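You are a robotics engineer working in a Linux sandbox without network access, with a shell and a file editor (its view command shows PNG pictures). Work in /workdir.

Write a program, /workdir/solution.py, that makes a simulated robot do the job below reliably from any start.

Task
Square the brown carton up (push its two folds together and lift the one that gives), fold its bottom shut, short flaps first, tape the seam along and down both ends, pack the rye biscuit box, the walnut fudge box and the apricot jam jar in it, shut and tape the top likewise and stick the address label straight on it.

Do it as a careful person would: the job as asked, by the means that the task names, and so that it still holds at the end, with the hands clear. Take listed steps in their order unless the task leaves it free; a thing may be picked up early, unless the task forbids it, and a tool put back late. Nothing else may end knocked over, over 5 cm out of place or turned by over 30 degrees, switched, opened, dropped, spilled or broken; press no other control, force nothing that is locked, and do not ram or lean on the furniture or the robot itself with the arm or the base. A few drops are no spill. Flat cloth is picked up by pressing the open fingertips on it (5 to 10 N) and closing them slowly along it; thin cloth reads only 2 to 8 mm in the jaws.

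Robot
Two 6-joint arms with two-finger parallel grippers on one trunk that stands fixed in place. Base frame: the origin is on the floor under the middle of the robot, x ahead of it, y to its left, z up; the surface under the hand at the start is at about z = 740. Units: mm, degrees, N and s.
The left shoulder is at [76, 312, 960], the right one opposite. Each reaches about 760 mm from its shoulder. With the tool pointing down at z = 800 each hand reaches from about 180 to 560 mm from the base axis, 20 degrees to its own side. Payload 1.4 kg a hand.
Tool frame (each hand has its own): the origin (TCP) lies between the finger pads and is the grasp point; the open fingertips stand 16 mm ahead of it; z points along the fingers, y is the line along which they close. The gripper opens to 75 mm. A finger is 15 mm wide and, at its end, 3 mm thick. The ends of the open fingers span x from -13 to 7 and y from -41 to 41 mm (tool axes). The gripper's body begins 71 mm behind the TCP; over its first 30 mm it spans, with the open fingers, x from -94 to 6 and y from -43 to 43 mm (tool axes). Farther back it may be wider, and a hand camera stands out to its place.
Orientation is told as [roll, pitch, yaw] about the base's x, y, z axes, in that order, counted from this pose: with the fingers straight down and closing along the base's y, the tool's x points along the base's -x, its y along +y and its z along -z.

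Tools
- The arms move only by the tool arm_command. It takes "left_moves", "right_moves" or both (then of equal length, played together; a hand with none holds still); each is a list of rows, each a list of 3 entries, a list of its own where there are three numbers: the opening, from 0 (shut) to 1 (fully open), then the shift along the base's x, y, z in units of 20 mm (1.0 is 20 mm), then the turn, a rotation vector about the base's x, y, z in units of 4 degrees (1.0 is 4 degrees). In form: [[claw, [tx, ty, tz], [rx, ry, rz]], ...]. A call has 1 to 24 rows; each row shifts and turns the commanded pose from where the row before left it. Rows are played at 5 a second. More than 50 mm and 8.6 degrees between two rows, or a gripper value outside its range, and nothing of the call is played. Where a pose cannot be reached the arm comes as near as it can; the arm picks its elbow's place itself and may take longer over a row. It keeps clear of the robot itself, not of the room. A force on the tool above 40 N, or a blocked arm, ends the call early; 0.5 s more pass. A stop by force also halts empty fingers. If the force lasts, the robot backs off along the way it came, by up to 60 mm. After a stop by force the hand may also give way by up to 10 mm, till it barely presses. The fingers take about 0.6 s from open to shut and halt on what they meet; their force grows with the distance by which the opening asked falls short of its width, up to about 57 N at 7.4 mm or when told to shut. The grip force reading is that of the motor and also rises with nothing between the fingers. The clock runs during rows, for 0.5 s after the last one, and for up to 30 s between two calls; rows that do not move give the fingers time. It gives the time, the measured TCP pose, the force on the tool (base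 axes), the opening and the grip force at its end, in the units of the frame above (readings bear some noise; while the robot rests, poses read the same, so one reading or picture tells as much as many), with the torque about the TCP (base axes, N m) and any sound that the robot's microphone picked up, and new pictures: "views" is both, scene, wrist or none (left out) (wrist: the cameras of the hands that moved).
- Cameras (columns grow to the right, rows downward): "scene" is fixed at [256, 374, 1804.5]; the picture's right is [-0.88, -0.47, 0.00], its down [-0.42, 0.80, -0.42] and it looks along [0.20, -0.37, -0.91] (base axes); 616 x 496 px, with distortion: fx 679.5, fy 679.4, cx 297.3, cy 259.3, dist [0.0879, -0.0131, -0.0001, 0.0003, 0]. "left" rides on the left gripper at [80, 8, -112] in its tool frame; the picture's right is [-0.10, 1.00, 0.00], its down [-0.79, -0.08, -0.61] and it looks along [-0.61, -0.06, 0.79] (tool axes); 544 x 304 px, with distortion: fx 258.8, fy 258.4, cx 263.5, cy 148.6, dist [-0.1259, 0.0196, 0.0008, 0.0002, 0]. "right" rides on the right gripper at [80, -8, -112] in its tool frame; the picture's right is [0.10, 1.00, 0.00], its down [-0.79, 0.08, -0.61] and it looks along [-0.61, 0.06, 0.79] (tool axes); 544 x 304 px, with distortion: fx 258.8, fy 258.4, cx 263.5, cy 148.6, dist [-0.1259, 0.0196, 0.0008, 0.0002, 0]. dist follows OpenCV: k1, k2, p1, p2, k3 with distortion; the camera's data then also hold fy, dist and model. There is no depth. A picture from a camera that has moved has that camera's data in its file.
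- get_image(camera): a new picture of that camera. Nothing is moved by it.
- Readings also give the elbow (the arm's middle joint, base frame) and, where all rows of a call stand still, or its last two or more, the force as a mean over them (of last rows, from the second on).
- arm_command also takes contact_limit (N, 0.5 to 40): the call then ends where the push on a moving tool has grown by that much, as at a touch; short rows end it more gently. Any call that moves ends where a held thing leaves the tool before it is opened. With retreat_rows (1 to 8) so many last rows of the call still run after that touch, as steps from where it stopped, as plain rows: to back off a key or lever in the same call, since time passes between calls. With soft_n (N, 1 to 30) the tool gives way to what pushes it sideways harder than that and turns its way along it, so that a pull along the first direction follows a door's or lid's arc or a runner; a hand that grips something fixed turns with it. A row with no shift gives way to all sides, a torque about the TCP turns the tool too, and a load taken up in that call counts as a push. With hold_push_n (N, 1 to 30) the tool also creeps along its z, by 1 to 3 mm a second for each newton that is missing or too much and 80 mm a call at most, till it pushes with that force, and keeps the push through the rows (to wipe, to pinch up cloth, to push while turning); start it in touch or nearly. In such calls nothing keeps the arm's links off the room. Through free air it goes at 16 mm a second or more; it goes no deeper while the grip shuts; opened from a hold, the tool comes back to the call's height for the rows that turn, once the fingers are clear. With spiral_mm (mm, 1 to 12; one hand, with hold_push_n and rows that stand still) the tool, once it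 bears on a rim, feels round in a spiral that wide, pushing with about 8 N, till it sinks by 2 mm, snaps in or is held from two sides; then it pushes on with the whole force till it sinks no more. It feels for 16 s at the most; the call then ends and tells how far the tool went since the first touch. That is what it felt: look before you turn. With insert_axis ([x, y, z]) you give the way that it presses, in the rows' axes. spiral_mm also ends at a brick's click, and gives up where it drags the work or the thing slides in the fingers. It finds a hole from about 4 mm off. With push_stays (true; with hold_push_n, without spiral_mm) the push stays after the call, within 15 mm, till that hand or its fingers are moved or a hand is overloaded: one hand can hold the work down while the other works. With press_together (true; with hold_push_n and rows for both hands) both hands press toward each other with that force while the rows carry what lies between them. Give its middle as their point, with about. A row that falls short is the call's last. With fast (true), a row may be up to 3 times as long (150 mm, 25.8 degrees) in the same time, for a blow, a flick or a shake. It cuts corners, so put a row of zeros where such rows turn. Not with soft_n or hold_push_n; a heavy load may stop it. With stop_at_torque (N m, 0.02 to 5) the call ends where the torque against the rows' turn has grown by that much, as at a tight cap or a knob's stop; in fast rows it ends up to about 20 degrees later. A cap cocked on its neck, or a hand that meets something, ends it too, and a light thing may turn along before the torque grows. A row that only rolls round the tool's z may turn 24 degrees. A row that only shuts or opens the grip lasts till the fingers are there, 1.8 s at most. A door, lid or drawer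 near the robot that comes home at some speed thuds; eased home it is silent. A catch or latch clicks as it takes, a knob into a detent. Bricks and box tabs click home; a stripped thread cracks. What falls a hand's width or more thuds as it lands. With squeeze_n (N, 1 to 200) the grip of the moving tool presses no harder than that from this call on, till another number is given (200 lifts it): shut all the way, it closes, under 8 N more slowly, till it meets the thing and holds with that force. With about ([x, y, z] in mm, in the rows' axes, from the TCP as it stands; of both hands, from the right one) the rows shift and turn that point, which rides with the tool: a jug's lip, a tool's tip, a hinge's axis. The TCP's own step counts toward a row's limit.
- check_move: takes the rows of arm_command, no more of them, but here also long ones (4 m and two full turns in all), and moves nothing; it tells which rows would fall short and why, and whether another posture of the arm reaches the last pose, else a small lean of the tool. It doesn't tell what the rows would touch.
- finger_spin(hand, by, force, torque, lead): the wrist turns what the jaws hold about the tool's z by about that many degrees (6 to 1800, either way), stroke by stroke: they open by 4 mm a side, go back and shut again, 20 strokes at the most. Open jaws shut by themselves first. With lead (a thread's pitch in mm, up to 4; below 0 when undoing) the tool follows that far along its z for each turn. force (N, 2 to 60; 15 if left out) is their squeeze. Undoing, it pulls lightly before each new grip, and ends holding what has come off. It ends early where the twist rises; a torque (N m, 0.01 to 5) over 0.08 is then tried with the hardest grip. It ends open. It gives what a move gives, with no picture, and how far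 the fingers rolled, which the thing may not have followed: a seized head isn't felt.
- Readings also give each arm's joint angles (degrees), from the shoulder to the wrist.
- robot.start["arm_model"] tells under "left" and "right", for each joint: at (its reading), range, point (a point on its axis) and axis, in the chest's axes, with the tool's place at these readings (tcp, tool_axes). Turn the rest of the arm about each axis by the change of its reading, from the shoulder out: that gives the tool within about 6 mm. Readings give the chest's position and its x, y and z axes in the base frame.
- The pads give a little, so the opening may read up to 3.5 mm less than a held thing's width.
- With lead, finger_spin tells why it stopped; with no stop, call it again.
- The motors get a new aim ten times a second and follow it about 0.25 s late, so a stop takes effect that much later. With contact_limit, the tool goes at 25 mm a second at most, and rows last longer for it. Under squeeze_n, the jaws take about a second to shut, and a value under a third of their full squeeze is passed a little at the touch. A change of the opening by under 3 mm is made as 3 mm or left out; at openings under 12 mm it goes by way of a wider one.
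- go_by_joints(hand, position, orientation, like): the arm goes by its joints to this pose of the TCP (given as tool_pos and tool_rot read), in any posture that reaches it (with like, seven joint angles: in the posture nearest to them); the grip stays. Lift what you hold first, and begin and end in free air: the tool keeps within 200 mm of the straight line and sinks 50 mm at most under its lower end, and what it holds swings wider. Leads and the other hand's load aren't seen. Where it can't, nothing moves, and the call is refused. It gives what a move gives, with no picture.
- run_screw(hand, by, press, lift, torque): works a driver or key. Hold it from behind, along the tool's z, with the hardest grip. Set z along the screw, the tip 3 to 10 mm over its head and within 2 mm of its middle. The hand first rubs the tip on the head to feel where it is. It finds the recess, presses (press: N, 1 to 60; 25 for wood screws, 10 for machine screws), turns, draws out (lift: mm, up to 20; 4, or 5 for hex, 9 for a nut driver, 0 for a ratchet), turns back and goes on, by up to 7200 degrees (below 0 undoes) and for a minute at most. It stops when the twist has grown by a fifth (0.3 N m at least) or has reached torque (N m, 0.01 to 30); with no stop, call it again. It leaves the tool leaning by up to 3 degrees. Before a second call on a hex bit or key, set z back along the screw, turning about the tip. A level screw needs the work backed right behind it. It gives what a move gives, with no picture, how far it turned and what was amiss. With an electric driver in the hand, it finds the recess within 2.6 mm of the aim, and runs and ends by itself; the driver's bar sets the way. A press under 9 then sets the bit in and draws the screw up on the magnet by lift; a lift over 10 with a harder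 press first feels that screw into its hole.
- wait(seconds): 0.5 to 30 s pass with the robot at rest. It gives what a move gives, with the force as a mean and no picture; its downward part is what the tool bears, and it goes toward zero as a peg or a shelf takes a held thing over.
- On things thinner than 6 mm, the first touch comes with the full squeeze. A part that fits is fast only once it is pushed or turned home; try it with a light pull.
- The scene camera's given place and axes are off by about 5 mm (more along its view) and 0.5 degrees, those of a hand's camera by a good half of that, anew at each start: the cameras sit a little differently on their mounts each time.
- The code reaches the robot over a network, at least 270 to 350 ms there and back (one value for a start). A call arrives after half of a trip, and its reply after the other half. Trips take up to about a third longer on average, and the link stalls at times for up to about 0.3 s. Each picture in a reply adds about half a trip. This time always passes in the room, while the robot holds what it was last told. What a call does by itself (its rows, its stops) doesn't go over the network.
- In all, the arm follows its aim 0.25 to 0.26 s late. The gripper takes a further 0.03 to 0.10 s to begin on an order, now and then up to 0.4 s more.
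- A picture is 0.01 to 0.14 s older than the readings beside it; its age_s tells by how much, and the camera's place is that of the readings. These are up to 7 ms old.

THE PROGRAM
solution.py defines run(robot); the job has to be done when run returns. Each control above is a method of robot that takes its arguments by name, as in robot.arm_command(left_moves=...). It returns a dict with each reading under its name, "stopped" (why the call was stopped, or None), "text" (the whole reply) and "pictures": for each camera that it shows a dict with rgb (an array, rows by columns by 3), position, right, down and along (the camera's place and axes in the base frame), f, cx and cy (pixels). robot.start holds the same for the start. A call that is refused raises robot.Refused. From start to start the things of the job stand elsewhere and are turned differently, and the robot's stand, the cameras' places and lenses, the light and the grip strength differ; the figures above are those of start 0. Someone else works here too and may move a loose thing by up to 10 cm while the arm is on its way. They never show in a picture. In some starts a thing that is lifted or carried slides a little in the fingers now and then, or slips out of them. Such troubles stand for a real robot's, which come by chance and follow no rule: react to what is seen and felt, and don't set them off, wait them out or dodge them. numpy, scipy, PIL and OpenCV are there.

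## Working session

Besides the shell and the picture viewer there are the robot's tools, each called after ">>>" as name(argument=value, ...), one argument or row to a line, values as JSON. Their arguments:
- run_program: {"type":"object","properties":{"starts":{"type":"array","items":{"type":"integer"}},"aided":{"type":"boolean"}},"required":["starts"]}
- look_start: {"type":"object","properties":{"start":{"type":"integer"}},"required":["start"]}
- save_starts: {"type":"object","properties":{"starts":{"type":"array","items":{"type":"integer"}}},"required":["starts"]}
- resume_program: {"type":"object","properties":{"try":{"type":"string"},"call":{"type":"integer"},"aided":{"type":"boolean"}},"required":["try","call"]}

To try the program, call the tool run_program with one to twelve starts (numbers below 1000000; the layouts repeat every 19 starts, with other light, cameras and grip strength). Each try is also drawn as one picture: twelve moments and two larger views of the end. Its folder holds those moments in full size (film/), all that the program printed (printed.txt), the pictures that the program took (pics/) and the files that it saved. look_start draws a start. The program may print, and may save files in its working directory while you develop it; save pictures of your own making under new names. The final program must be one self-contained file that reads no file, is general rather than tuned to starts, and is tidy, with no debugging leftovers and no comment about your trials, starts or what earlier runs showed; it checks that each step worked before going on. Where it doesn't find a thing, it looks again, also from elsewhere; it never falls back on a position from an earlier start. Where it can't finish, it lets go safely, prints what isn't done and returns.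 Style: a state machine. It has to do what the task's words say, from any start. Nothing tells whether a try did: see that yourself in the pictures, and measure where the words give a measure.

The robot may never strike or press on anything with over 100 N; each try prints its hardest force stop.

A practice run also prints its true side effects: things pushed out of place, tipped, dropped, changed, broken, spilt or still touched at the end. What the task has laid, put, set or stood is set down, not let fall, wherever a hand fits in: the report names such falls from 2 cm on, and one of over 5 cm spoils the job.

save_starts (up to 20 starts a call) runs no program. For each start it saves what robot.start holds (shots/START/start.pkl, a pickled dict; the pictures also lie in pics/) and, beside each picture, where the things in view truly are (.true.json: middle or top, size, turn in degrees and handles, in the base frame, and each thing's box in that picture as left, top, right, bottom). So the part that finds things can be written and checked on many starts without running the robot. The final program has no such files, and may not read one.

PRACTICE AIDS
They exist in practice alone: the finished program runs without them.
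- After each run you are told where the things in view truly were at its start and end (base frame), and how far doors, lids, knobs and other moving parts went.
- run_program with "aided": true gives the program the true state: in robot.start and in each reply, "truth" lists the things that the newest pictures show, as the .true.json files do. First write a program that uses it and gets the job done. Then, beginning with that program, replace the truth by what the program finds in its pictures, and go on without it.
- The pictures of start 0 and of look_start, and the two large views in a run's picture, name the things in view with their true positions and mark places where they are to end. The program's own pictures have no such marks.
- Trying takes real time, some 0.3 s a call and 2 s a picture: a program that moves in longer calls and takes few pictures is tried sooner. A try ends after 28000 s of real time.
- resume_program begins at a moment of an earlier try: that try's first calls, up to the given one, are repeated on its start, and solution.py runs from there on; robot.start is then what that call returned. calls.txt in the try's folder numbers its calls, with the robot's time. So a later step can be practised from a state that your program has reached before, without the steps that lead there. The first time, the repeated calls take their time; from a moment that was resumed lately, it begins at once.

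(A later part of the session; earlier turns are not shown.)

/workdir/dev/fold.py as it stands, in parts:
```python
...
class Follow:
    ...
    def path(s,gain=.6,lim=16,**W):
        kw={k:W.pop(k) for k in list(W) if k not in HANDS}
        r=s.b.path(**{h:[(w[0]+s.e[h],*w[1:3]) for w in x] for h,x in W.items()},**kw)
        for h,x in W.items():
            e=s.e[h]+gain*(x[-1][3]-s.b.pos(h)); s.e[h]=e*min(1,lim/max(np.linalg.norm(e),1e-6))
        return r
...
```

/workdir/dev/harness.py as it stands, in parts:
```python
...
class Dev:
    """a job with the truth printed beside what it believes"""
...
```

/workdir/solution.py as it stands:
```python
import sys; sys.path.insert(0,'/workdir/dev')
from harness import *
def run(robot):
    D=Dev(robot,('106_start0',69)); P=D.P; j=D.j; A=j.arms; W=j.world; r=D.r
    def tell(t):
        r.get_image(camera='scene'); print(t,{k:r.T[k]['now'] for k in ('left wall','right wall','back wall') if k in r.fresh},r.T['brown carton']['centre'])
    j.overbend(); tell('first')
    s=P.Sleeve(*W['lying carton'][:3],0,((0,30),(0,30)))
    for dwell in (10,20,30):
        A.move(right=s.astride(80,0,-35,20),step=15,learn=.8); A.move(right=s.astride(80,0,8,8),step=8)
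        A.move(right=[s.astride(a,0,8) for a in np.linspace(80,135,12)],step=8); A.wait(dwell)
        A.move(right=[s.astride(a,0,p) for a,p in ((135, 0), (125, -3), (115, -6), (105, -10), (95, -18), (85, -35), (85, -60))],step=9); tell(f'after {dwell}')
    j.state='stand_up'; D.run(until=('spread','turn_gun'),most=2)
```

```bash
cd /workdir; sed -n 1,420p src/d_job.py
```

```text
# ---------------------------------------------------------------- the job

THINGS = ('flat carton', 'feeder', 'gun', RYE, FUDGE, JAR)
UNKNOWN = [block((400, 0, 780), (600, 1400, 80)), block((700, 0, 900), (300, 900, 400))]
# Where a hand's camera looks from and at, counted from the things on its side, and the roll of its wrist.
VIEWS = (((60, 60, 330), (0, 50, 0), 0), ((-130, 110, 300), (20, 0, 0), 80), ((90, -110, 280), (0, 0, 0), -50),
         ((-60, -100, 300), (0, 40, 0), -90), ((30, 90, 260), (-20, -90, 0), 60), ((110, 20, 250), (-20, -20, 0), 0))
# The heights at which the left and the right fingers meet the folds, try by try.
FOLD_HEIGHTS = ((3.2, 7.6), (3.2, 9), (4.4, 7.6), (3.2, 6.2), (4.4, 9.3), (2.6, 5))
SCOOP_DIPS = (42, 50)
SLIDES = range(0, 151, 30)
# The roller's place along the seam and over it, the gun's lean, and its push along the seam and upward.
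TAPE_START = ((-116, -50, 12, 10), (-116, -25, 12, 6, 2), (-116, 0, 12, 5, 2), (-112, 25, 10, 2, 1),
              (-95, 28, 8, 2), (-85, 15, 6, 2, -6), (-50, 14, 5, 2, -8), (-15, 14, 5, 2, -8))
TAPE_END = ((20, 14, 15, 1, -7), (55, 14, 30, 1, -7), (85, 14, 45, 1, -6), (104, 14, 55, 0, -3),
            (132, -5, 59), (132, -30, 59), (116, -35, 59, -4), (116, -56, 59, -5))
TAPE_CUT = ((117, -56, 48, -3), (118, -55, 38, -3), (120, -54, 30, -3))
# The left hand's way into the carton for each of the goods: along the seam, across it, height, dip and lean.
WAYS_IN = {name: [(s, across * part, z, dip, lean * part) for s, z, dip, part in (
    (-5, 985, 72, 0), (-5, 950, 78, 0), (-8, 900, 80, .3), (-12, 860, 80, .6), (-16, 820, 80, 1), (-16, 780, 80, 1))]
    for name, across, lean in ((RYE, 34, 12), (FUDGE, -30, -12))}
WAYS_IN[JAR] = [(-40, 0, 975, 60), (-42, 0, 930, 60), (-60, 0, 905, 60), (-62, 0, 860, 59), (-62, 0, 820, 55), (-62, 0, 779, 54)]


class Job:
    def __init__(self, robot):
        self.arms = Arms(robot)
        self.world = World(self.arms)
        self.state, self.end, self.tries = 'survey', 'bottom', Counter()
        self.scene = View('scene', robot.start['pictures']['scene'], {})
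        self.parks, self.leaflet, self.place, self.settled = {}, None, None, False
        self.gun_home, self.gun_rest, self.packed = None, None, []

    def run(self):
        while self.state != 'done':
            self.step()

    def step(self):
        self.state = getattr(self, self.state)()

    # ------------------------------------------------------------ moving and looking

    def travel(self, hand, pose, *but, **options):
        self.arms.travel(hand, pose, self.world.blocks(*but), **options)

    def choose_park(self, hand):
        """A place at the side from which the arm hides little from the scene camera."""
        side = SIDE[hand]
        rays = np.array([(x, y, TABLE) for x in range(250, 700, 50) for y in range(-450, 451, 50)]) - self.scene.eye
        parks = [Pose(vec(x, y * side, 955), rot(Z, yaw * side) @ DOWN, 1)
                 for x, y, yaw in ((270, 520, 45), (200, 560, 60), (110, 580, 80), (20, 580, 98))]
        return min(parks, key=lambda park: (self.scene.cast(rays, arm_blocks(hand, park, 10))[0] >= 0).sum())

    def park(self, *hands):
        for hand in hands:
            if norm(self.arms.goal(hand).p - self.parks[hand].p) > 30:
                self.travel(hand, self.parks[hand])

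    def viewpoint(self, hand, eye, target, wrist=0, grip=1):
        """A free pose that shows the target from about there, with the wrist rolled about as asked."""
        best, blocks = (-np.inf, None), self.world.blocks()
        for share in (0, .2, .4, .7):
            poses = [looking(hand, eye + (vec(380, 260 * SIDE[hand], 1050) - eye) * share, target, roll)
                     for roll in range(0, 360, 15)]
            q, spare = map(np.array, zip(*(solve(hand, pose.p, pose.R) for pose in poses)))
            free = (spare > 3) & (self.arms.clearance(hand, q, grip, blocks).min(1) > 25)
            score = np.where(free, -np.abs(q[:, 5] - wrist) - 75 * share, -np.inf)
            if score.max() > best[0]:
                best = (score.max(), poses[score.argmax()]._replace(grip=grip))
        return best[1]

    def view_from(self, hand, eye, target, wrist=0):
        pose = self.viewpoint(hand, eye, target, wrist)
        if pose is not None:
            self.travel(hand, pose)
        return self.world.shoot(hand)

    def look(self, name, spread, views):
        """Finds a thing again that has shifted by about the spread; tells whether its edges show there."""
        world = self.world
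        before = world[name]
        world.loosen(name, spread)
        found, count = np.sum([world.observe(view, [name])[name] for view in views], 0)
        if found > .3 * count:
            return True
        world.put(name, before, spread)
        for first in views:
            if world.locate(first, name, spread):
                found, count = np.sum([world.observe(view, [name])[name] for view in views], 0)
                if found > .3 * count:
                    return True
                world.put(name, before, spread)
        return False

    def shows(self, name, rival, views):
        """What share of a thing's edges is found in the views, with its rival taken to be absent."""
        things = self.world.things
        self.world.forget(rival)
        found, count = np.sum([self.world.observe(view, [name], trial=True)[name] for view in views], 0)
        self.world.things = things
        return found / max(count, 1)

    def shots(self, *cameras):
        return [self.world.shoot(camera) for camera in cameras]

    def look_at_goods(self, names):
        """Looks for these goods again, with the left hand from above and with the scene camera."""
        middle = vec(*np.mean([self.world[name][:2] for name in names], 0), TABLE + 20)
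        for eye in ((-70, 40, 270), (40, -60, 300), (-110, 120, 250)):
            views = [self.view_from('left', middle + eye, middle), self.world.shoot('scene')]
            names = [name for name in names if not self.look(name, (12, 12, 8), views)]
            if not names:
                return
        raise Trouble(f'the {names[0]} is not to be seen')

    def look_at_flat(self, spread):
        if not self.look('flat carton', spread, self.shots('scene', *HANDS)):
            raise Trouble('the flat carton is not to be seen')

    def table_edge(self):
        return self.leaflet[0] - 375

    def rim(self):
        return Rim(self.end, *self.world[self.end][:4])

    # ------------------------------------------------------------ survey

    def search_view(self, view):
        world = self.world
        known = list(world.things)
        if known:
            world.observe(view, known)
        for name in THINGS:
            if name not in known:
                world.locate(view, name, (20, 20, 8))
        world.aim(view)
        if self.leaflet is None:
            self.leaflet = next(iter(search(view, 'leaflet')), None)
        world.fixed = UNKNOWN[1:] if self.leaflet is None else standing(LEAFLET)(*self.leaflet)

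    def survey(self):
        """Finds the things, and the errors of the joints and cameras from how the views disagree."""
        world = self.world
        self.parks = {hand: self.choose_park(hand) for hand in HANDS}
        world.fixed = UNKNOWN
        self.park(*HANDS)
        world.fixed = []
        self.search_view(world.shoot('scene'))
        for hand, away in (('left', vec(0, 170, 0)), ('right', vec(50, -320, 0))):
            middle = vec(*(world['flat carton'][:2] if 'flat carton' in world.things else (400, 80)), TABLE) + away
            mirror, fixed = vec(1, SIDE[hand], 1), world.fixed
            world.fixed = fixed + UNKNOWN[:1]
            views = [self.view_from(hand, middle + mirror * eye, middle + mirror * aim, wrist)
                     for eye, aim, wrist in VIEWS]
            self.park(hand)
            world.fixed = fixed
            world.measure_fingertips(hand, views)
            for view in views:
                self.search_view(view)
        if self.leaflet is None:
            self.search_view(self.view_from('right', vec(330, -80, 1080), vec(650, 30, 820)))
            self.park('right')
        missing = [name for name in THINGS if name not in world.things] + ['leaflet'] * (self.leaflet is None)
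        if missing:
            raise Trouble('not found: ' + ', '.join(missing))
        self.arms.offsets = {hand: world[hand] for hand in HANDS}
        return 'make_room'

    # ------------------------------------------------------------ squaring up and standing up

    def stance(self, steps, alongs=(-10, -25, -38, 5, 20, 35), pitches=(0, 10, 20, 30, 40, -10, -20), leans=(30,)):
        """The most room that the hands can have, where along the folds that is, and how they tilt for it."""
        blocks = self.world.blocks('flat carton', 'lying carton')

        def best_tilt(along, hand):
            return max((room([{hand: step[hand]} for step in steps(along, (tilt, tilt)) if hand in step], blocks, enough=16)
                        - abs(tilt[0]) / 10 + (tilt[1] - 30) * .8, tilt) for tilt in product(pitches, leans))

        plans = []
        for along in alongs:
            spare, tilts = zip(*(best_tilt(along, hand) for hand in HANDS))
            plans.append((min(spare) - abs(along + 5) / 12, along, tilts))
        return max(plans)

    def squeezing_stance(self, place, **options):
        def steps(*stance):
            sleeve = Sleeve(*place, *stance)
            return [sleeve.beside(7, (3, 4)), sleeve.squeezed(9, 28, (3, 8)), sleeve.squeezed(90, 4, (3, 8))]

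        return self.stance(steps, **options)

    def sliding_room(self, place, shift):
        """The room for bending the carton over and for taking its flap, once it is slid to the right by so much."""
        blocks = self.world.blocks('flat carton', 'lying carton') + [PLATFORM]
        at = place + heading(place[2]) * shift
        clear = min(distances(scatter(lying_carton(*at, angle, 0)), blocks).min() for angle in (85, 135))
        if clear < -10:
            return clear - 6
        scoop = max(room([{'right': pose} for pose in scooping(upper_hinge(*at, 89), at[2] + 90, dip)[1::2]], blocks)
                    for dip in SCOOP_DIPS)
        return min(clear - 4, scoop)

    def later_room(self, place):
        return max(self.sliding_room(place, shift) for shift in SLIDES)

    def roomier_place(self, place):
        """Where the flat carton can be drawn to have more room beside its folds, and how much it has there."""
        blocks = self.world.blocks('flat carton')
        outline = np.array([(u, v, 10) for u in np.linspace(-101, 251, 17) for v in np.linspace(-128, 128, 13)])

        def clear(x, y, yaw):
            points = vec(x, y, TABLE) + outline @ rot(Z, yaw).T
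            folds = x + min(cos(yaw) * u for u in (-101, 251))
            return min(distances(points, blocks).min(), points[:, 0].min() - 150, folds - self.table_edge() - 50)

        def merit(goal):
            if min(clear(*at) for at in np.linspace(place, goal, 5)) < min(clear(*place) - 2, 6):
                return -np.inf
            near_flap = goal[0] + 100 * cos(goal[2]) + 145 * sin(goal[2])
            spare, cost = min(10, near_flap - 175), norm((goal - place) / (25, 25, 10))
            if spare - cost > best[0]:
                spare = min(spare, self.squeezing_stance(goal, alongs=(-35, 30), pitches=(0, 25))[0])
            if spare - cost > best[0]:
                spare = min(spare, self.later_room(goal) + 4)
            return spare - cost

        best = (-np.inf, tuple(place))
        best = max((merit(goal), tuple(goal)) for goal in (place, place if self.place is None else self.place))
        for spread, count in ((1, 200), (.4, 60), (.2, 30)):
            for goal in best[1] + self.arms.random.normal(size=(count, 3)) * (50, 35, 14) * spread:
                best = max(best, (merit(goal), tuple(goal)))
        return vec(*best[1]), self.squeezing_stance(best[1])[0]

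    def make_room(self):
        """Draws the flat carton to where both hands fit beside its folds."""
        arms, world = self.arms, self.world
        place = world['flat carton']
        if self.tries['drawn', 'flat'] >= 6 or min(self.squeezing_stance(place)[0], self.later_room(place) + 3) > 2:
            return 'square'
        self.tries['drawn', 'flat'] += 1
        goal, spare = self.roomier_place(place)
        self.place = goal
        if spare < 0 and not self.tries['pushed aside']:
            return 'push_aside'
        if norm(goal - place) < 8:
            return 'square'
        stance = self.stance(lambda *stance: [Sleeve(*at, *stance).pressing(0) for at in (place, goal)])[1:]
        way = [Sleeve(*at, *stance) for at in np.linspace(place, goal, 5)]
        for hand, pose in way[0].pressing(30).items():
            self.travel(hand, pose)
        shifts = {hand: way[-1].on_top(hand) - way[0].on_top(hand) for hand in HANDS}
        press = {hand: -Z * (5 + 9 * norm(shifts[hand]) / max(map(norm, shifts.values()))) for hand in HANDS}
        drag = {hand: press[hand] + .5 * norm(press[hand]) * at_most(shifts[hand] / 10, 1) for hand in HANDS}
        arms.together([way[0].pressing(0), way[0].pressing(0, press)], step=6)
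        arms.together([sleeve.pressing(0, drag) for sleeve in way], step=8, swing=3, learn=1)
        arms.trim = {hand: trim * (1, 1, 0) for hand, trim in arms.trim.items()}
        arms.together([way[-1].pressing(0, drag)], step=8)
        arms.trim = {hand: np.zeros(3) for hand in HANDS}
        arms.together([way[-1].pressing(0, press), way[-1].pressing(0), way[-1].pressing(90)], step=12)
        world.put('flat carton', goal, 1)
        self.look_at_flat((15, 15, 5))
        return 'make_room'

    def push_aside(self):
        """Pushes the one of the goods that is nearest to the left fold farther off."""
        arms, world = self.arms, self.world
        self.tries['pushed aside'] += 1
        place = world['flat carton']
        fold = Sleeve(*place).origin - heading(place[2]) * 101
        name = min(GOODS, key=lambda name: distances(fold[None], MODELS[name](*world[name]))[0])
        along = np.clip((world[name][:2] - fold[:2]) @ heading(place[2] + 90)[:2], -70, 70)
        sleeve = Sleeve(*place, along, ((0, 4), (0, 0)))
        self.travel('left', sleeve.finger('left', -90, 70))
        arms.move(left=sleeve.finger('left', -90, 17), step=15, learn=.8)
        arms.move(left=[sleeve.finger('left', u, z) for u, z in ((-115, 12), (-195, 12), (-175, 14), (-170, 90))], step=8)
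        world.put(name, world[name] - sleeve.u * 50, 1)
        self.look_at_goods(GOODS)
        return 'make_room'

    def feel_table(self, sleeve):
        """Sets the fingertips on the table beside the folds, and learns its height from that."""
        arms = self.arms
        for hand, pose in sleeve.beside(9, (-14, -14)).items():
            for _ in range(3):
                touched = arms.move(**{hand: pose}, step=1.3, contact_limit=7)
                arms.shift(hand, arms.goal(hand).R[:, 2] * 3, step=1.5, rest=2)
                if not touched or arms.force(hand)[2] > 4:
                    break
            if touched:
                self.world.touch_table(hand)
            arms.shift(hand, Z * 8)
        self.world.settle()
        self.settled = True

    def fold_gives(self, sleeve, heights):
        """Pushes the folds together and lifts the right one; they come nearer if it gives."""
        arms, low = self.arms, (4, 4.5)

        def misses(poses):
            return {hand: poses[hand].aim - arms.pose(hand).p for hand in HANDS}

        def span_after(*steps):
            arms.together([sleeve.squeezed(*step, heights) for step in steps], step=7, swing=3)
            return norm(np.subtract(*(pose.p + pose.R @ vec(-3, 0, 16) for pose in map(arms.pose, HANDS))))

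        arms.together([sleeve.beside(8, low)], step=6, learn=1)
        sleeve.floor += max(arms.force('left')[2] - 5, 0) / 5
        arms.together([sleeve.beside(-3, low), sleeve.squeezed(2, 5, low)], step=3)
        sleeve.felt = {hand: -miss @ sleeve.u for hand, miss in misses(sleeve.squeezed(2, 5, low)).items()}
        gives = False
        if max(map(abs, sleeve.felt.values())) < 14 and sleeve.felt['left'] - sleeve.felt['right'] < 16:
            for _ in range(4):
                arms.together([sleeve.beside(7, heights), sleeve.beside(0, heights)], step=3.5, learn=.8)
                sleeve.floor += max(arms.force('left')[2] - 7, 0) / 7
                if all(abs(miss[2]) < .6 and abs(miss @ sleeve.u) < 1.5
                       for miss in misses(sleeve.beside(0, heights)).values()):
                    break
            if span_after((2, 6)) > 340:
                flat = span_after((3, 16))
                span_after((8, 21), (9, 24))
                gives = span_after((9, 29)) > flat - 25 and 6 < flat - span_after((14, 22), (22, 18), (32, 16)) < 45
        if not gives:
            arms.together([sleeve.squeezed(2, 0, heights), sleeve.beside(7, (5, 10)), sleeve.beside(12, (30, 30))], step=8)
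        return gives

    def square(self):
        """Pushes the folds together and lifts the right one, which gives."""
        arms, world = self.arms, self.world
        before = world['flat carton']
        spare, *stance = self.squeezing_stance(before, leans=(30, 24))
        if spare < -4 and self.tries['drawn', 'flat'] < 6:
            return 'make_room'
        if spare < -12:
            raise Trouble('there is no room beside the folds')
        for hand, pose in Sleeve(*before, *stance).beside(9, (40, 40)).items():
            self.travel(hand, pose)
        self.look_at_flat((3, 3, 1))
        if norm(world['flat carton'] - before) > 10:
            return 'square'
        sleeve = Sleeve(*world['flat carton'], *stance)
        arms.together([sleeve.beside(9, (14, 16))], step=15, learn=.8)
        if not self.settled:
            self.feel_table(sleeve)
        place = world['flat carton']
        sleeve = Sleeve(*place, *stance)
        heights = FOLD_HEIGHTS[self.tries['squeezed'] % len(FOLD_HEIGHTS)]
        self.tries['squeezed'] += 1
        if not self.fold_gives(sleeve, heights):
            self.look_at_flat((14, 14, 5))
            if self.tries['squeezed'] >= 2 * len(FOLD_HEIGHTS):
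                raise Trouble('the carton stayed flat')
            return 'square'
        arms.together([sleeve.squeezed(angle, np.interp(angle, (40, 90), (15, 4)), heights)
                       for angle in range(40, 91, 10)], step=7)
        arms.together([sleeve.squeezed(angle, 0, heights) for angle in range(90, 29, -10)], step=12)
        arms.move(right=[sleeve.finger('right', 250, 85), sleeve.finger('right', 245, 135)], step=15)
        world.put('lying carton', (*place, 40, 0), (4, 4, 2, 10, 1))
        world.loosen('flat carton', (6, 6, 3))
        views = self.shots('scene', *HANDS)
        if self.shows('lying carton', 'flat carton', views) < self.shows('flat carton', 'lying carton', views):
            world.forget('lying carton')
            raise Trouble('the carton stayed flat')
        world.forget('flat carton')
        self.look('lying carton', (1, 1, 1, 1, 1), views)
        return 'overbend'

    def overbend(self):
        """Bends the walls over beyond upright so that they stay up, first sliding the carton off the goods."""
        arms, world = self.arms, self.world
        place, start = world['lying carton'][:3], world['lying carton'][3]

        def plan(shift):
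            def steps(*stance):
                sleeve = Sleeve(*place, *stance)
                return [sleeve.opened(start, 0), sleeve.opened(90, shift), {'right': sleeve.astride(135, shift, 8)}]

            spare, *stance = self.stance(steps, (-30, 0, 30), (0, 15, 30, -15), (30, 18))
            return min(spare, self.sliding_room(place, shift)) - abs(shift - np.clip(place[1] + 60, 0, 150)) / 25, shift, stance

        _, shift, stance = max(map(plan, SLIDES))
        sleeve = Sleeve(*place, *stance)
        out = min(25, 152 - 150 * cos(start))
        arms.move(left=sleeve.finger('left', -110, 10), right=sleeve.astride(start, 0, -35, out), step=15, learn=.8)
        arms.move(right=sleeve.astride(start, 0, 10, out), step=8)
        arms.together([sleeve.opened(angle, 0) for angle in np.linspace(start, 90, 9)], step=8)
        arms.move(right=sleeve.astride(90, 0, 9), step=5)
        if arms.pose('right').p[2] - arms.goal('right').p[2] < 3:
            arms.move(right=[sleeve.astride(angle, 0) for angle in np.linspace(90, start, 6)] + [sleeve.astride(start, 0, -60)], step=12)
            raise Trouble('the fold slipped from the fingers')
        arms.together([sleeve.opened(90, 0), sleeve.opened(90, shift)], step=10)
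        arms.move(right=[sleeve.astride(100, shift), sleeve.astride(100, shift, 8)], step=6)
        place = place + sleeve.u * shift
        world.put('lying carton', (*place, 100, 0), 1)
        arms.move(left=[sleeve.finger('left', shift - 145, 28), sleeve.finger('left', shift - 175, 90)], step=15)
        self.park('left')
        arms.move(right=[sleeve.astride(angle, shift, 8) for angle in range(100, 136, 5)], step=8)
        arms.wait(8)
        arms.move(right=[sleeve.astride(angle, shift, press) for angle, press in (
            (135, 0), (125, -3), (115, -6), (105, -10), (95, -18), (85, -35), (85, -60))], step=9)
        world.put('lying carton', (*place, 89, 0), 1)
        return 'stand_up'

    def work_steps(self, rim):
        """The poses at which folding and taping that end come nearest to limits: without the gun, and with it."""
        folding = [rim.spreading(40, 64, 4), rim.folding_near(0, 24),
                   rim.folding_far(90), {'left': rim.pinch_left(-8, .6, 50)},
                   {'left': rim.pinch_left(70), 'right': rim.on_right(-12, 25)},
                   {'left': rim.on_left(90, force=(0, 0, -20)), 'right': rim.on_right(45, effort=1)}]
        if rim.end == 'top':
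            folding += [{'left': rim.inside(*way[0])} for way in WAYS_IN.values()]
        taping = [{'left': rim.holding(2, 18), 'right': rim.taping(-130, -50, 12)}]
        taping += [{'left': rim.holding_aside(3, 14), 'right': rim.taping(*step)}
                   for step in TAPE_END[2::2] + TAPE_END[-1:] + TAPE_CUT[-1:]]
        return folding, taping

    def choose_place(self, end):
        """Where on the table the carton leaves the arms the most room with that end up."""
        blocks = self.world.blocks('lying carton', 'bottom', 'top')
```

```bash
cd /workdir; sed -n 421,800p src/d_job.py
```

```text
        def spare(place):
            rim = Rim(end, *place)
            feet = np.array([rim.at(s, o, 760 - RIM[end]) for s in (-105, -50, 0, 50, 105) for o in (-80, 0, 80)])
            least = min(distances(feet, blocks).min() - 6, rim.at(60, -45, 0)[0] - self.table_edge())
            if least > -5:
                folding, taping = self.work_steps(rim)
                least = min(least, room(taping, blocks, gun_balls()))
                least = min(least, room(folding, blocks) + 5)
            return least - norm((vec(*place) - (430, 25, 149)) / (20, 20, 2))

        place = max(product((410, 435, 460), (-10, 15, 40), (144, 150, 156)), key=spare)
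        for by in ((12, 15, 3), (6, 8, 1.5)):
            place = max([place] + [place + sign * step for step in np.diag(by) for sign in (1, -1)], key=spare)
        return vec(*place)

    def stand_up(self):
        """Takes the carton by its upper bottom flap and stands it on its top flaps."""
        arms, world = self.arms, self.world
        x, y, yaw, _, _ = world['lying carton']
        middle = vec(x, y, 820)
        views = [self.view_from('right', middle + rot(Z, yaw + 90) @ vec(-190, -130, 220), middle)]
        if not self.look('lying carton', (12, 12, 5, 12, 3), self.shots('scene') + views):
            raise Trouble('the carton is not to be seen')
        x, y, yaw, angle, _ = world['lying carton']
        if angle < 66:
            raise Trouble('the walls sank back')
        azimuth = yaw + 90
        hinge = upper_hinge(x, y, yaw, angle)
        blocks = world.blocks('lying carton')
        self.place = self.choose_place('bottom')
        rim = Rim('bottom', *self.place)
        dip = max(SCOOP_DIPS, key=lambda dip: room(
            [{'right': pose} for pose in scooping(hinge, azimuth, dip)], blocks, enough=10) - dip / 10)
        last = max((78, 70, 62, 54), key=lambda last: min(slack('right', rim.tipped(95, last)), 6) + last / 20)
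        way = scooping(hinge, azimuth, dip)
        self.travel('right', way[0])
        arms.move(right=way[1:], step=10)
        arms.move(right=[way[-1]._replace(grip=grip) for grip in (.5, .25, 0, 0, 0)])
        if not 1 < arms.gap('right') < 8:
            raise Trouble('the flap is not in the fingers')
        lifted = flap_pinch(hinge + heading(azimuth) * 10 + Z * 25, azimuth, dip)
        arms.move(right=[lifted, rim.tipped(55, last, 12)], step=15, swing=4, learn=.7)
        world.forget('lying carton')
        arms.move(right=[rim.tipped(tilt, last, lift) for tilt, lift in (
            (55, 4), (65, 3), (75, 2), (85, -1), (90, -7))], step=8, learn=0)
        arms.jaws('right', .6)
        arms.shift('right', -arms.goal('right').R[:, 2] * 55, step=15)
        world.put('bottom', (*self.place, angle - 90, 0, 0, (90 - last) * .4 - 4, 0), 1)
        return 'place_carton'

    def view_carton(self, spread):
        """Looks at the upright carton from the scene camera and with both hands."""
        rim = self.rim()
        target = rim.at(0, 0, -10)
        views = [self.view_from('right', rim.at(-40, -260, 170), target),
                 self.view_from('left', rim.at(230, 170, 170), target)]
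        if not self.look(self.end, spread, self.shots('scene') + views):
            raise Trouble('the carton is not to be seen')

    def place_carton(self):
        """Draws the carton by its left flap to the place that was chosen."""
        arms, world = self.arms, self.world
        self.view_carton((14, 14, 5, 4, 3, 3, 8, 3))
        state = world[self.end]
        off = state[:3] - self.place
        if norm(off[:2]) < 10 and abs(off[2]) < 2.5 or self.tries['drawn', self.end] >= 3:
            return 'turn_gun' if self.gun_home is None else 'spread'
        self.tries['drawn', self.end] += 1
        rim, goal = self.rim(), Rim(self.end, *self.place, state[3])
        self.travel('left', rim.pinch_top(state[6], .6, 65))
        arms.move(left=rim.pinch_top(state[6], .6), step=10, learn=.7)
        arms.move(left=rim.pinch_top(state[6]), rest=3)
        arms.move(left=goal.pinch_top(0), step=8, swing=2.5, learn=1)
        arms.move(left=goal.pinch_top(0))
        arms.jaws('left', .5)
        arms.move(left=goal.pinch_top(0, .5, 65), step=15)
        world.put(self.end, (*self.place, *state[3:6], min(state[6], 3), state[7]), 1)
        return 'place_carton'

    # ------------------------------------------------------------ folding

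    def set_flaps(self, *angles):
        self.world.put(self.end, (*self.world[self.end][:4], *angles), 1)

    def spread(self):
        """Bends the long flaps outward, so that the short ones pass between them."""
        arms, rim = self.arms, self.rim()
        near, far, left, right = self.world[self.end][4:]
        out = -12 - FLAP * sin(max(left, right, 0))
        for hand, pose in rim.spreading(out, 125).items():
            self.travel(hand, pose)
        arms.together([rim.spreading(out, 78)], step=12, learn=.7)
        arms.together([rim.spreading(*step) for step in ((0, 75), (20, 72, 3.5), (40, 64, 4), (-5, 75), (-5, 125))], step=8)
        self.set_flaps(near, far, -8, -8)
        return 'pack' if self.end == 'top' else 'fold_short'

    def fold_short(self):
        """Folds both short flaps in at once, and leaves the right hand's fingers on them."""
        arms = self.arms
        self.view_carton((8, 8, 6, 6, 3, 3, 5, 5))
        rim = self.rim()
        near, far, left, right = self.world[self.end][4:]
        for hand, pose in rim.folding_near(0, 24).items():
            self.travel(hand, pose)
        arms.together([rim.folding_near(0, 2)], step=6, learn=.7)
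        for angles in ((6, 14), (24, 34), (46, 58), (76, 94)):
            arms.together([rim.folding_near(angle) for angle in angles], step=8, learn=.5)
        arms.trim['left'] = np.zeros(3)
        arms.move(left=[rim.on_near(angle, 63, 0, effort=ramp(angle, 40, 95)) for angle in (75, 55, 35)]
                  + [rim.on_near(32, 32, 4, 5, 0)], step=10, learn=.7)
        arms.move(left=[rim.on_near(angle, 32, 4, effort=ramp(angle, 40, 95)) for angle in (45, 60, 77, 94)], step=6, learn=.5)
        arms.together([{'left': rim.folding_far(0)['left'], 'right': rim.on_far(0, 50, 0, 10)},
                       rim.folding_far(0, 10), rim.folding_far(0, 2)], step=8, learn=.5)
        for angles in ((6, 14), (24, 34), (46, 58), (76, 90)):
            arms.together([rim.folding_far(angle) for angle in angles], step=8, learn=.5)
        arms.move(right=rim.fork(-6, 10, (0, 0, -6)), step=6, learn=.6)
        arms.trim = {hand: np.zeros(3) for hand in HANDS}
        arms.move(right=rim.fork(-8, 0, (0, 0, -14)), step=6)
        arms.move(left=rim.on_near(90, 15, 10, 25, 0), step=8)
        self.set_flaps(95, 95, left, right)
        return 'fold_long'

    def fold_long(self):
        """Folds the left flap over the short ones and then the right one; the left hand stays on both."""
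        arms, rim = self.arms, self.rim()
        left, right = self.world[self.end][6:]
        arms.move(left=[Pose(rim.at(150, 40, 70), None, .6), rim.pinch_left(left, .6, 55)], step=20, learn=.6)
        arms.move(left=rim.pinch_left(left, .6, lower=0), step=10, learn=.6)
        arms.move(left=[Pose(None, None, grip) for grip in (.3, 0, 0, 0)])
        if not 1 < arms.gap('left') < 8:
            raise Trouble('the left flap is not in the fingers')
        for angles in ((0, 10, 20), (30, 40, 46)):
            arms.move(left=[rim.pinch_left(angle) for angle in angles], step=8, swing=4, learn=.6)
        arms.move(right=[rim.fork(40), Pose(rim.at(0, -70, 115), rim.from_right(55)),
                         Pose(rim.at(25, -150, 110), rim.on_right(60).R, 0), rim.on_right(-12, 25)], step=20)
        arms.move(left=[rim.pinch_left(angle) for angle in (55, 62, 70, 70, 55, 40)], step=8, swing=4)
        arms.jaws('left', .3)
        arms.move(left=rim.pinch_left(40, .3, 40), step=20)
        arms.trim['left'] = np.zeros(3)
        over = rim.on_left(35, 25)
        arms.move(left=[Pose(rim.at(130, 60, 90), over.R, 0), Pose(over.p + rim.way(30, 0, 15))], step=20)
        self.set_flaps(40, 40, 32, right)
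        if not self.look(self.end, (6, 6, 3, 3, 10, 10, 8, 3), self.shots('scene', *HANDS)):
            raise Trouble('the carton is not to be seen')
        rim = self.rim()
        arms.move(left=rim.on_left(35, 25), right=rim.on_right(-10, 15), step=12, learn=.6)
        arms.move(left=rim.on_left(38), right=rim.on_right(-8), step=6, learn=.6)
        for angles in ((50, 60), (75, 90)):
            arms.move(left=[rim.on_left(angle, effort=.7) for angle in angles],
                      right=rim.on_right(0, force=(0, 2, 0)), step=8, learn=.6)
        arms.trim['left'] = np.zeros(3)
        arms.move(left=rim.on_left(90, force=(0, 0, -20)), step=6)
        for angles in ((0, 12), (25, 40), (55, 70), (88,)):
            arms.move(left=rim.on_left(90, force=(0, -3 * cos(angles[-1]), -20)))
            arms.move(right=[rim.on_right(angle, effort=np.interp(angle, (50, 90), (1, .5))) for angle in angles],
                      step=8, learn=.6)
        arms.trim['right'] = np.zeros(3)
        arms.move(right=rim.on_right(90, force=(0, 0, -6)), step=6)
        arms.move(left=[rim.on_left(80), rim.holding(14, 0, 8, .4), rim.holding(12)], step=8)
        arms.move(left=rim.holding(2, 18), step=6)
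        arms.shift('right', rim.way(0, -40, 90))
        self.world.put(self.end, (*self.world[self.end][:3], rim.skew / 2, 90, 90, 88, 88), 1)
        return 'fetch_gun'

    # ------------------------------------------------------------ taping

    def look_at_gun(self):
        middle = vec(*self.world['gun'][:2], TABLE + 30)
        for eye in ((-30, 20, 290), (-110, -60, 260), (40, 90, 280)):
            if self.look('gun', (12, 12, 8), [self.view_from('right', middle + eye, middle), self.world.shoot('scene')]):
                return self.world['gun']
        raise Trouble('the tape gun is not to be seen')

    def gun_room(self, places):
        """The room that the gun and the hand that turns it have at these places, and the hand's best pitch."""
        blocks = self.world.blocks('gun')
        middles = np.array([roller + GUN_BALLS[:, :3] @ axes.T for roller, axes in map(lying_gun, places)])
        clear = (distances(middles, blocks + [PLATFORM]) - GUN_BALLS[:, 3]).min(1)
        spare, pitch = max((room([{'right': gun_pinch(place, pitch, lift, .7)} for place in places[::3] for lift in (0, 70)],
                                 blocks, enough=12) - abs(pitch) / 10, pitch) for pitch in (0, 15, 30, -15))
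        return min(spare, clear[1:].min() + 4), pitch

    def choose_rest(self, home):
        """Where the gun is to lie between its uses, turned so that the hand can take it as taping needs."""
        blocks = self.world.blocks('gun')

        def merit(place):
            held = [{'right': gun_grip(*lying_gun(place, lift), .7)} for lift in (0, 120)]
            spare = min(room(held, blocks, enough=12), place[0] - self.table_edge() - 30)
            if spare > -5:
                spare = min(spare, self.gun_room(gun_turning(home, place))[0])
            return spare - norm((place - home) / (25, 25, 25))

        best = max((home * (1, 1, 0) + step for step in product((-60, -20, 30), (-70, -20, 20), (45, 65, 85))), key=merit)
        return max([best] + [best + sign * step for step in np.diag((20., 20, 10)) for sign in (1, -1)], key=merit)

    def grip_gun(self, pose_at):
        """Comes down on the handle and takes it with the hardest grip."""
        arms = self.arms
        self.travel('right', pose_at(75))
        arms.move(right=pose_at(40), step=15, learn=.8)
        if arms.move(right=pose_at(0), step=5, contact_limit=14):
            raise Trouble('the fingers came down on the tape gun')
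        arms.move(right=pose_at(0), learn=.8)
        arms.move(right=[pose_at(0)._replace(grip=grip) for grip in (.5, .3, 0, 0, 0)], squeeze_n=200)
        if not 15 < arms.gap('right') < 30:
            raise Trouble('the handle of the tape gun is not in the fingers')

    def lay_gun(self, place):
        """Turns the gun on the table into that place."""
        arms, start = self.arms, self.world['gun']
        way = gun_turning(start, place)
        pitch = self.gun_room(way)[1]
        self.grip_gun(lambda lift: gun_pinch(start, pitch, lift, .7))
        arms.move(right=[gun_pinch(at, pitch, 18) for at in way], step=10, swing=5, learn=.5)
        arms.move(right=gun_pinch(place, pitch, 2), step=5)
        arms.jaws('right', .7)
        self.world.put('gun', place, 1)
        arms.move(right=gun_pinch(place, pitch, 80, .7), step=15)

    def turn_gun(self):
        place = self.look_at_gun()
        if self.gun_home is None:
            self.gun_home, self.gun_rest = place, self.choose_rest(place)
        self.lay_gun(self.gun_rest)
        return 'spread'

    def fetch_gun(self):
        arms = self.arms
        self.gun_rest = place = self.look_at_gun()
        self.grip_gun(lambda lift: gun_grip(*lying_gun(place, lift), .7))
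        self.world.forget('gun')
        arms.load['right'] = gun_balls()
        arms.move(right=gun_grip(*lying_gun(place, 150)), step=15)
        return 'tape'

    def tape(self):
        """Runs the tape up the far wall, along the seam and down the near wall, and cuts it there."""
        arms, rim = self.arms, self.rim()

        def along(steps, **options):
            arms.move(right=[rim.taping(*step) for step in steps], **options)

        self.travel('right', rim.taping(-140, 40, 12))
        along([(-134, -10, 12)], step=12, learn=.9)
        along([(-128, -50, 12)], step=8, learn=.7)
        arms.heard = ''
        along(TAPE_START[:1], step=4, rest=2)
        along(TAPE_START[1:2], step=3)
        along(TAPE_START[2:], step=8)
        if 'rip' not in arms.heard:
            raise Trouble('the tape did not unroll')
        arms.trim['left'] = np.zeros(3)
        arms.move(left=[rim.holding(30), Pose(rim.holding(80).p + rim.way(35, 30, 0)), rim.holding_aside(45)], step=15, learn=.8)
        arms.move(left=[rim.holding_aside(8), rim.holding_aside(3, 14)], step=6)
        along(TAPE_END, step=8, swing=5)
        arms.heard = ''
        along(TAPE_CUT, step=6, swing=4)
        along([(145, -45, 30), (155, 60, 20)], step=15)
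        arms.shift('left', rim.way(0, 40, 70), step=15)
        if 'snap' not in arms.heard:
            raise Trouble('the tape was not cut')
        return 'put_gun_down'

    def put_gun_down(self):
        arms, place = self.arms, self.gun_rest
        self.park('left')
        self.travel('right', gun_grip(*lying_gun(place, 110)))
        arms.move(right=gun_grip(*lying_gun(place, 25)), step=15, learn=.8)
        arms.move(right=gun_grip(*lying_gun(place, -2)), step=5, rest=1)
        arms.trim['right'] = np.zeros(3)
        arms.move(right=gun_grip(*lying_gun(place)))
        arms.jaws('right', .7)
        arms.load['right'] = ()
        self.world.put('gun', place, 1)
        arms.move(right=gun_grip(*lying_gun(place, 90), .7), step=15)
        return 'check_seam'

    def check_seam(self):
        self.view_carton((8, 8, 3, 3, 1, 1, 8, 8))
        if min(self.world[self.end][6:]) < 78:
            raise Trouble('the flaps sprang open again')
        return 'turn_over' if self.end == 'bottom' else 'take_label'

    # ------------------------------------------------------------ turning over and packing

    def swing_over(self, start, end, height):
        """Lifts the carton between two fingertips off its middle, so that it swings a quarter turn, and sets it down.

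        start and end are each a rim, the fingertips' place along its seam and their height.
        """
        arms, (rim, s, z), (goal, end_s, end_z) = self.arms, start, end
        arms.together([rim.between(s, z, 22)], step=15, learn=.9)
        arms.together([rim.between(s, z), rim.between(s, z, 0, 18)], step=5, rest=1)
        arms.together([rim.between(s, height, 0, 18, .45)], step=6, rest=2)
        arms.together([goal.between(end_s + 30, height, 0, 18, .45)], step=10)
        arms.together([goal.between(end_s, end_z, 0, 18)], step=6)
        arms.together([goal.between(end_s, end_z), goal.between(end_s, end_z, 25)], step=8)

    def turn_over(self):
        arms, world, rim = self.arms, self.world, self.rim()
        self.place = self.choose_place('top')
        blocks = world.blocks('bottom')

        def merit(shift):
            goal = Rim('top', *(self.place + shift))
            clear = distances(scatter(MODELS['top'](*(self.place + shift), 0, 0, 0, 0, 0)), blocks).min()
            return min(room([goal.between(8, 843, 25), goal.between(-29, 886, 25)], blocks, enough=15), clear - 20) - norm(shift) / 8

        shift = max(product((0, -20, -40), (0, 20, 40, 60, -20), (0,)), key=merit)
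        goal = Rim('top', *(self.place + shift))
        for hand, pose in rim.between(45, 940, 40).items():
            self.travel(hand, pose)
        self.swing_over((rim, 45, 860), (goal, -29, 886), 945)
        self.swing_over((goal, 8, 843), (goal, 0, 838), 900)
        arms.together([goal.between(0, 960, 40)], step=20)
        world.forget('bottom')
        self.end = 'top'
        world.put('top', (*(self.place + shift), rim.skew, 0, 0, 0, 0), 1)
        return 'place_carton'

    def pack(self):
        """Puts the next of the goods into the carton."""
        arms, world = self.arms, self.world
        if len(self.packed) == len(GOODS):
            return 'fold_short'
        name = list(GOODS)[len(self.packed)]
        self.park('right')
        self.look_at_goods([name])
        place, blocks = world[name], world.blocks(name)
        azimuth = max(range(-90, 91, 15) if name == JAR else wrap(place[2] + vec(0, 180)), key=lambda azimuth: room(
            [{'left': goods_grip(name, place, azimuth, lift)} for lift in (0, 80)], blocks, enough=15) - abs(azimuth + 10) / 30)
        self.travel('left', goods_grip(name, place, azimuth, 80))
        if not self.look(name, (4, 4, 3), self.shots('left', 'scene')) or norm((world[name] - place)[:2]) > 15:
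            raise Trouble(f'the {name} is not where it was')
        azimuth += (world[name][2] - place[2]) * (name != JAR)
        place = world[name]
        arms.move(left=goods_grip(name, place, azimuth, 45), step=15, learn=.8)
        if arms.move(left=goods_grip(name, place, azimuth), step=5, contact_limit=10):
            raise Trouble(f'the fingers came down on the {name}')
        arms.jaws('left', 0, squeeze_n=30)
        arms.move(left=goods_grip(name, place, azimuth, 90, 0), step=15)
        if abs(arms.gap('left') - GOODS[name][1] + 2) > 7:
            raise Trouble(f'the {name} is not in the fingers')
        hand = goods_grip(name, place, azimuth)
        arms.load['left'] = [(*((vec(*place[:2], TABLE + 20) + heading(azimuth) * along - hand.p) @ hand.R), 34)
                             for along in ((0,) if name == JAR else (-35, 0, 35))]
        world.forget(name)
        way = [self.rim().inside(*step) for step in WAYS_IN[name]]
        self.travel('left', way[0], step=25)
        arms.move(left=way[:-1], step=12, learn=.7)
        arms.move(left=way[-1], step=6)
        arms.jaws('left', (arms.gap('left') + 10) / OPENING)
        arms.load['left'] = ()
        arms.move(left=way[::-1], step=15)
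        self.packed.append(name)
        return 'pack'

    def take_label(self):
        return 'done'
```

```bash
cd /workdir; cat > dev/stub.py <<'EOF'
import sys; sys.path.insert(0,'/workdir/dev')
from harness import *
def run(robot): Dev(robot,spy=('tape','turn_over')).run(most=50)
EOF
cp dev/stub.py solution.py; cat dev/ed.py dev/film.py dev/dr.sh
```

```text
def sub(f,a,b,n=1):
    f='/workdir/src/'+{'a':'a_arms','b':'b_eyes','c':'c_poses','d':'d_job'}[f]+'.py'; s=open(f).read(); assert s.count(a)>=1,(f,a); open(f,'w').write(s.replace(a,b,n))
def between(f,a,b,new):
    f='/workdir/src/'+{'a':'a_arms','b':'b_eyes','c':'c_poses','d':'d_job'}[f]+'.py'; s=open(f).read(); i=s.index(a); k=s.index(b,i) if b else len(s); open(f,'w').write(s[:i]+new+s[k:])
import sys,glob
from PIL import Image
ims=[]
for a in sys.argv[1:]:
    r,ks=a.split(':')
    for k in ks.split(','):
        ims.append(Image.open(sorted(glob.glob(f'/workdir/runs/{r}/film/*'))[int(k)]).crop((70,0,570,400)))
c=min(len(ims),3); o=Image.new('RGB',(500*c,400*-(-len(ims)//c)))
for i,m in enumerate(ims): o.paste(m,(500*(i%c),400*(i//c)))
o.save('/workdir/v/a.png')
f(){ sed 's/fold_[a-z]*:([^)]*)([-0-9]*, .l., .fing., .arm., [0-9]*)//g; s/put_gun_down:([^)]*)([^)]*table[^)]*)//g; s/tape:([^)]*)([^)]*body., .body[^)]*)//g' | tr -d "'" | sed 's/, /,/g; s/  */ /g' | cut -c1-700; }
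timeout 560 python dry.py "$1" $3 > /tmp/d1.txt 2>&1 &
timeout 560 python dry.py "$2" $3 > /tmp/d2.txt 2>&1; wait; cat /tmp/d1.txt /tmp/d2.txt | f
```

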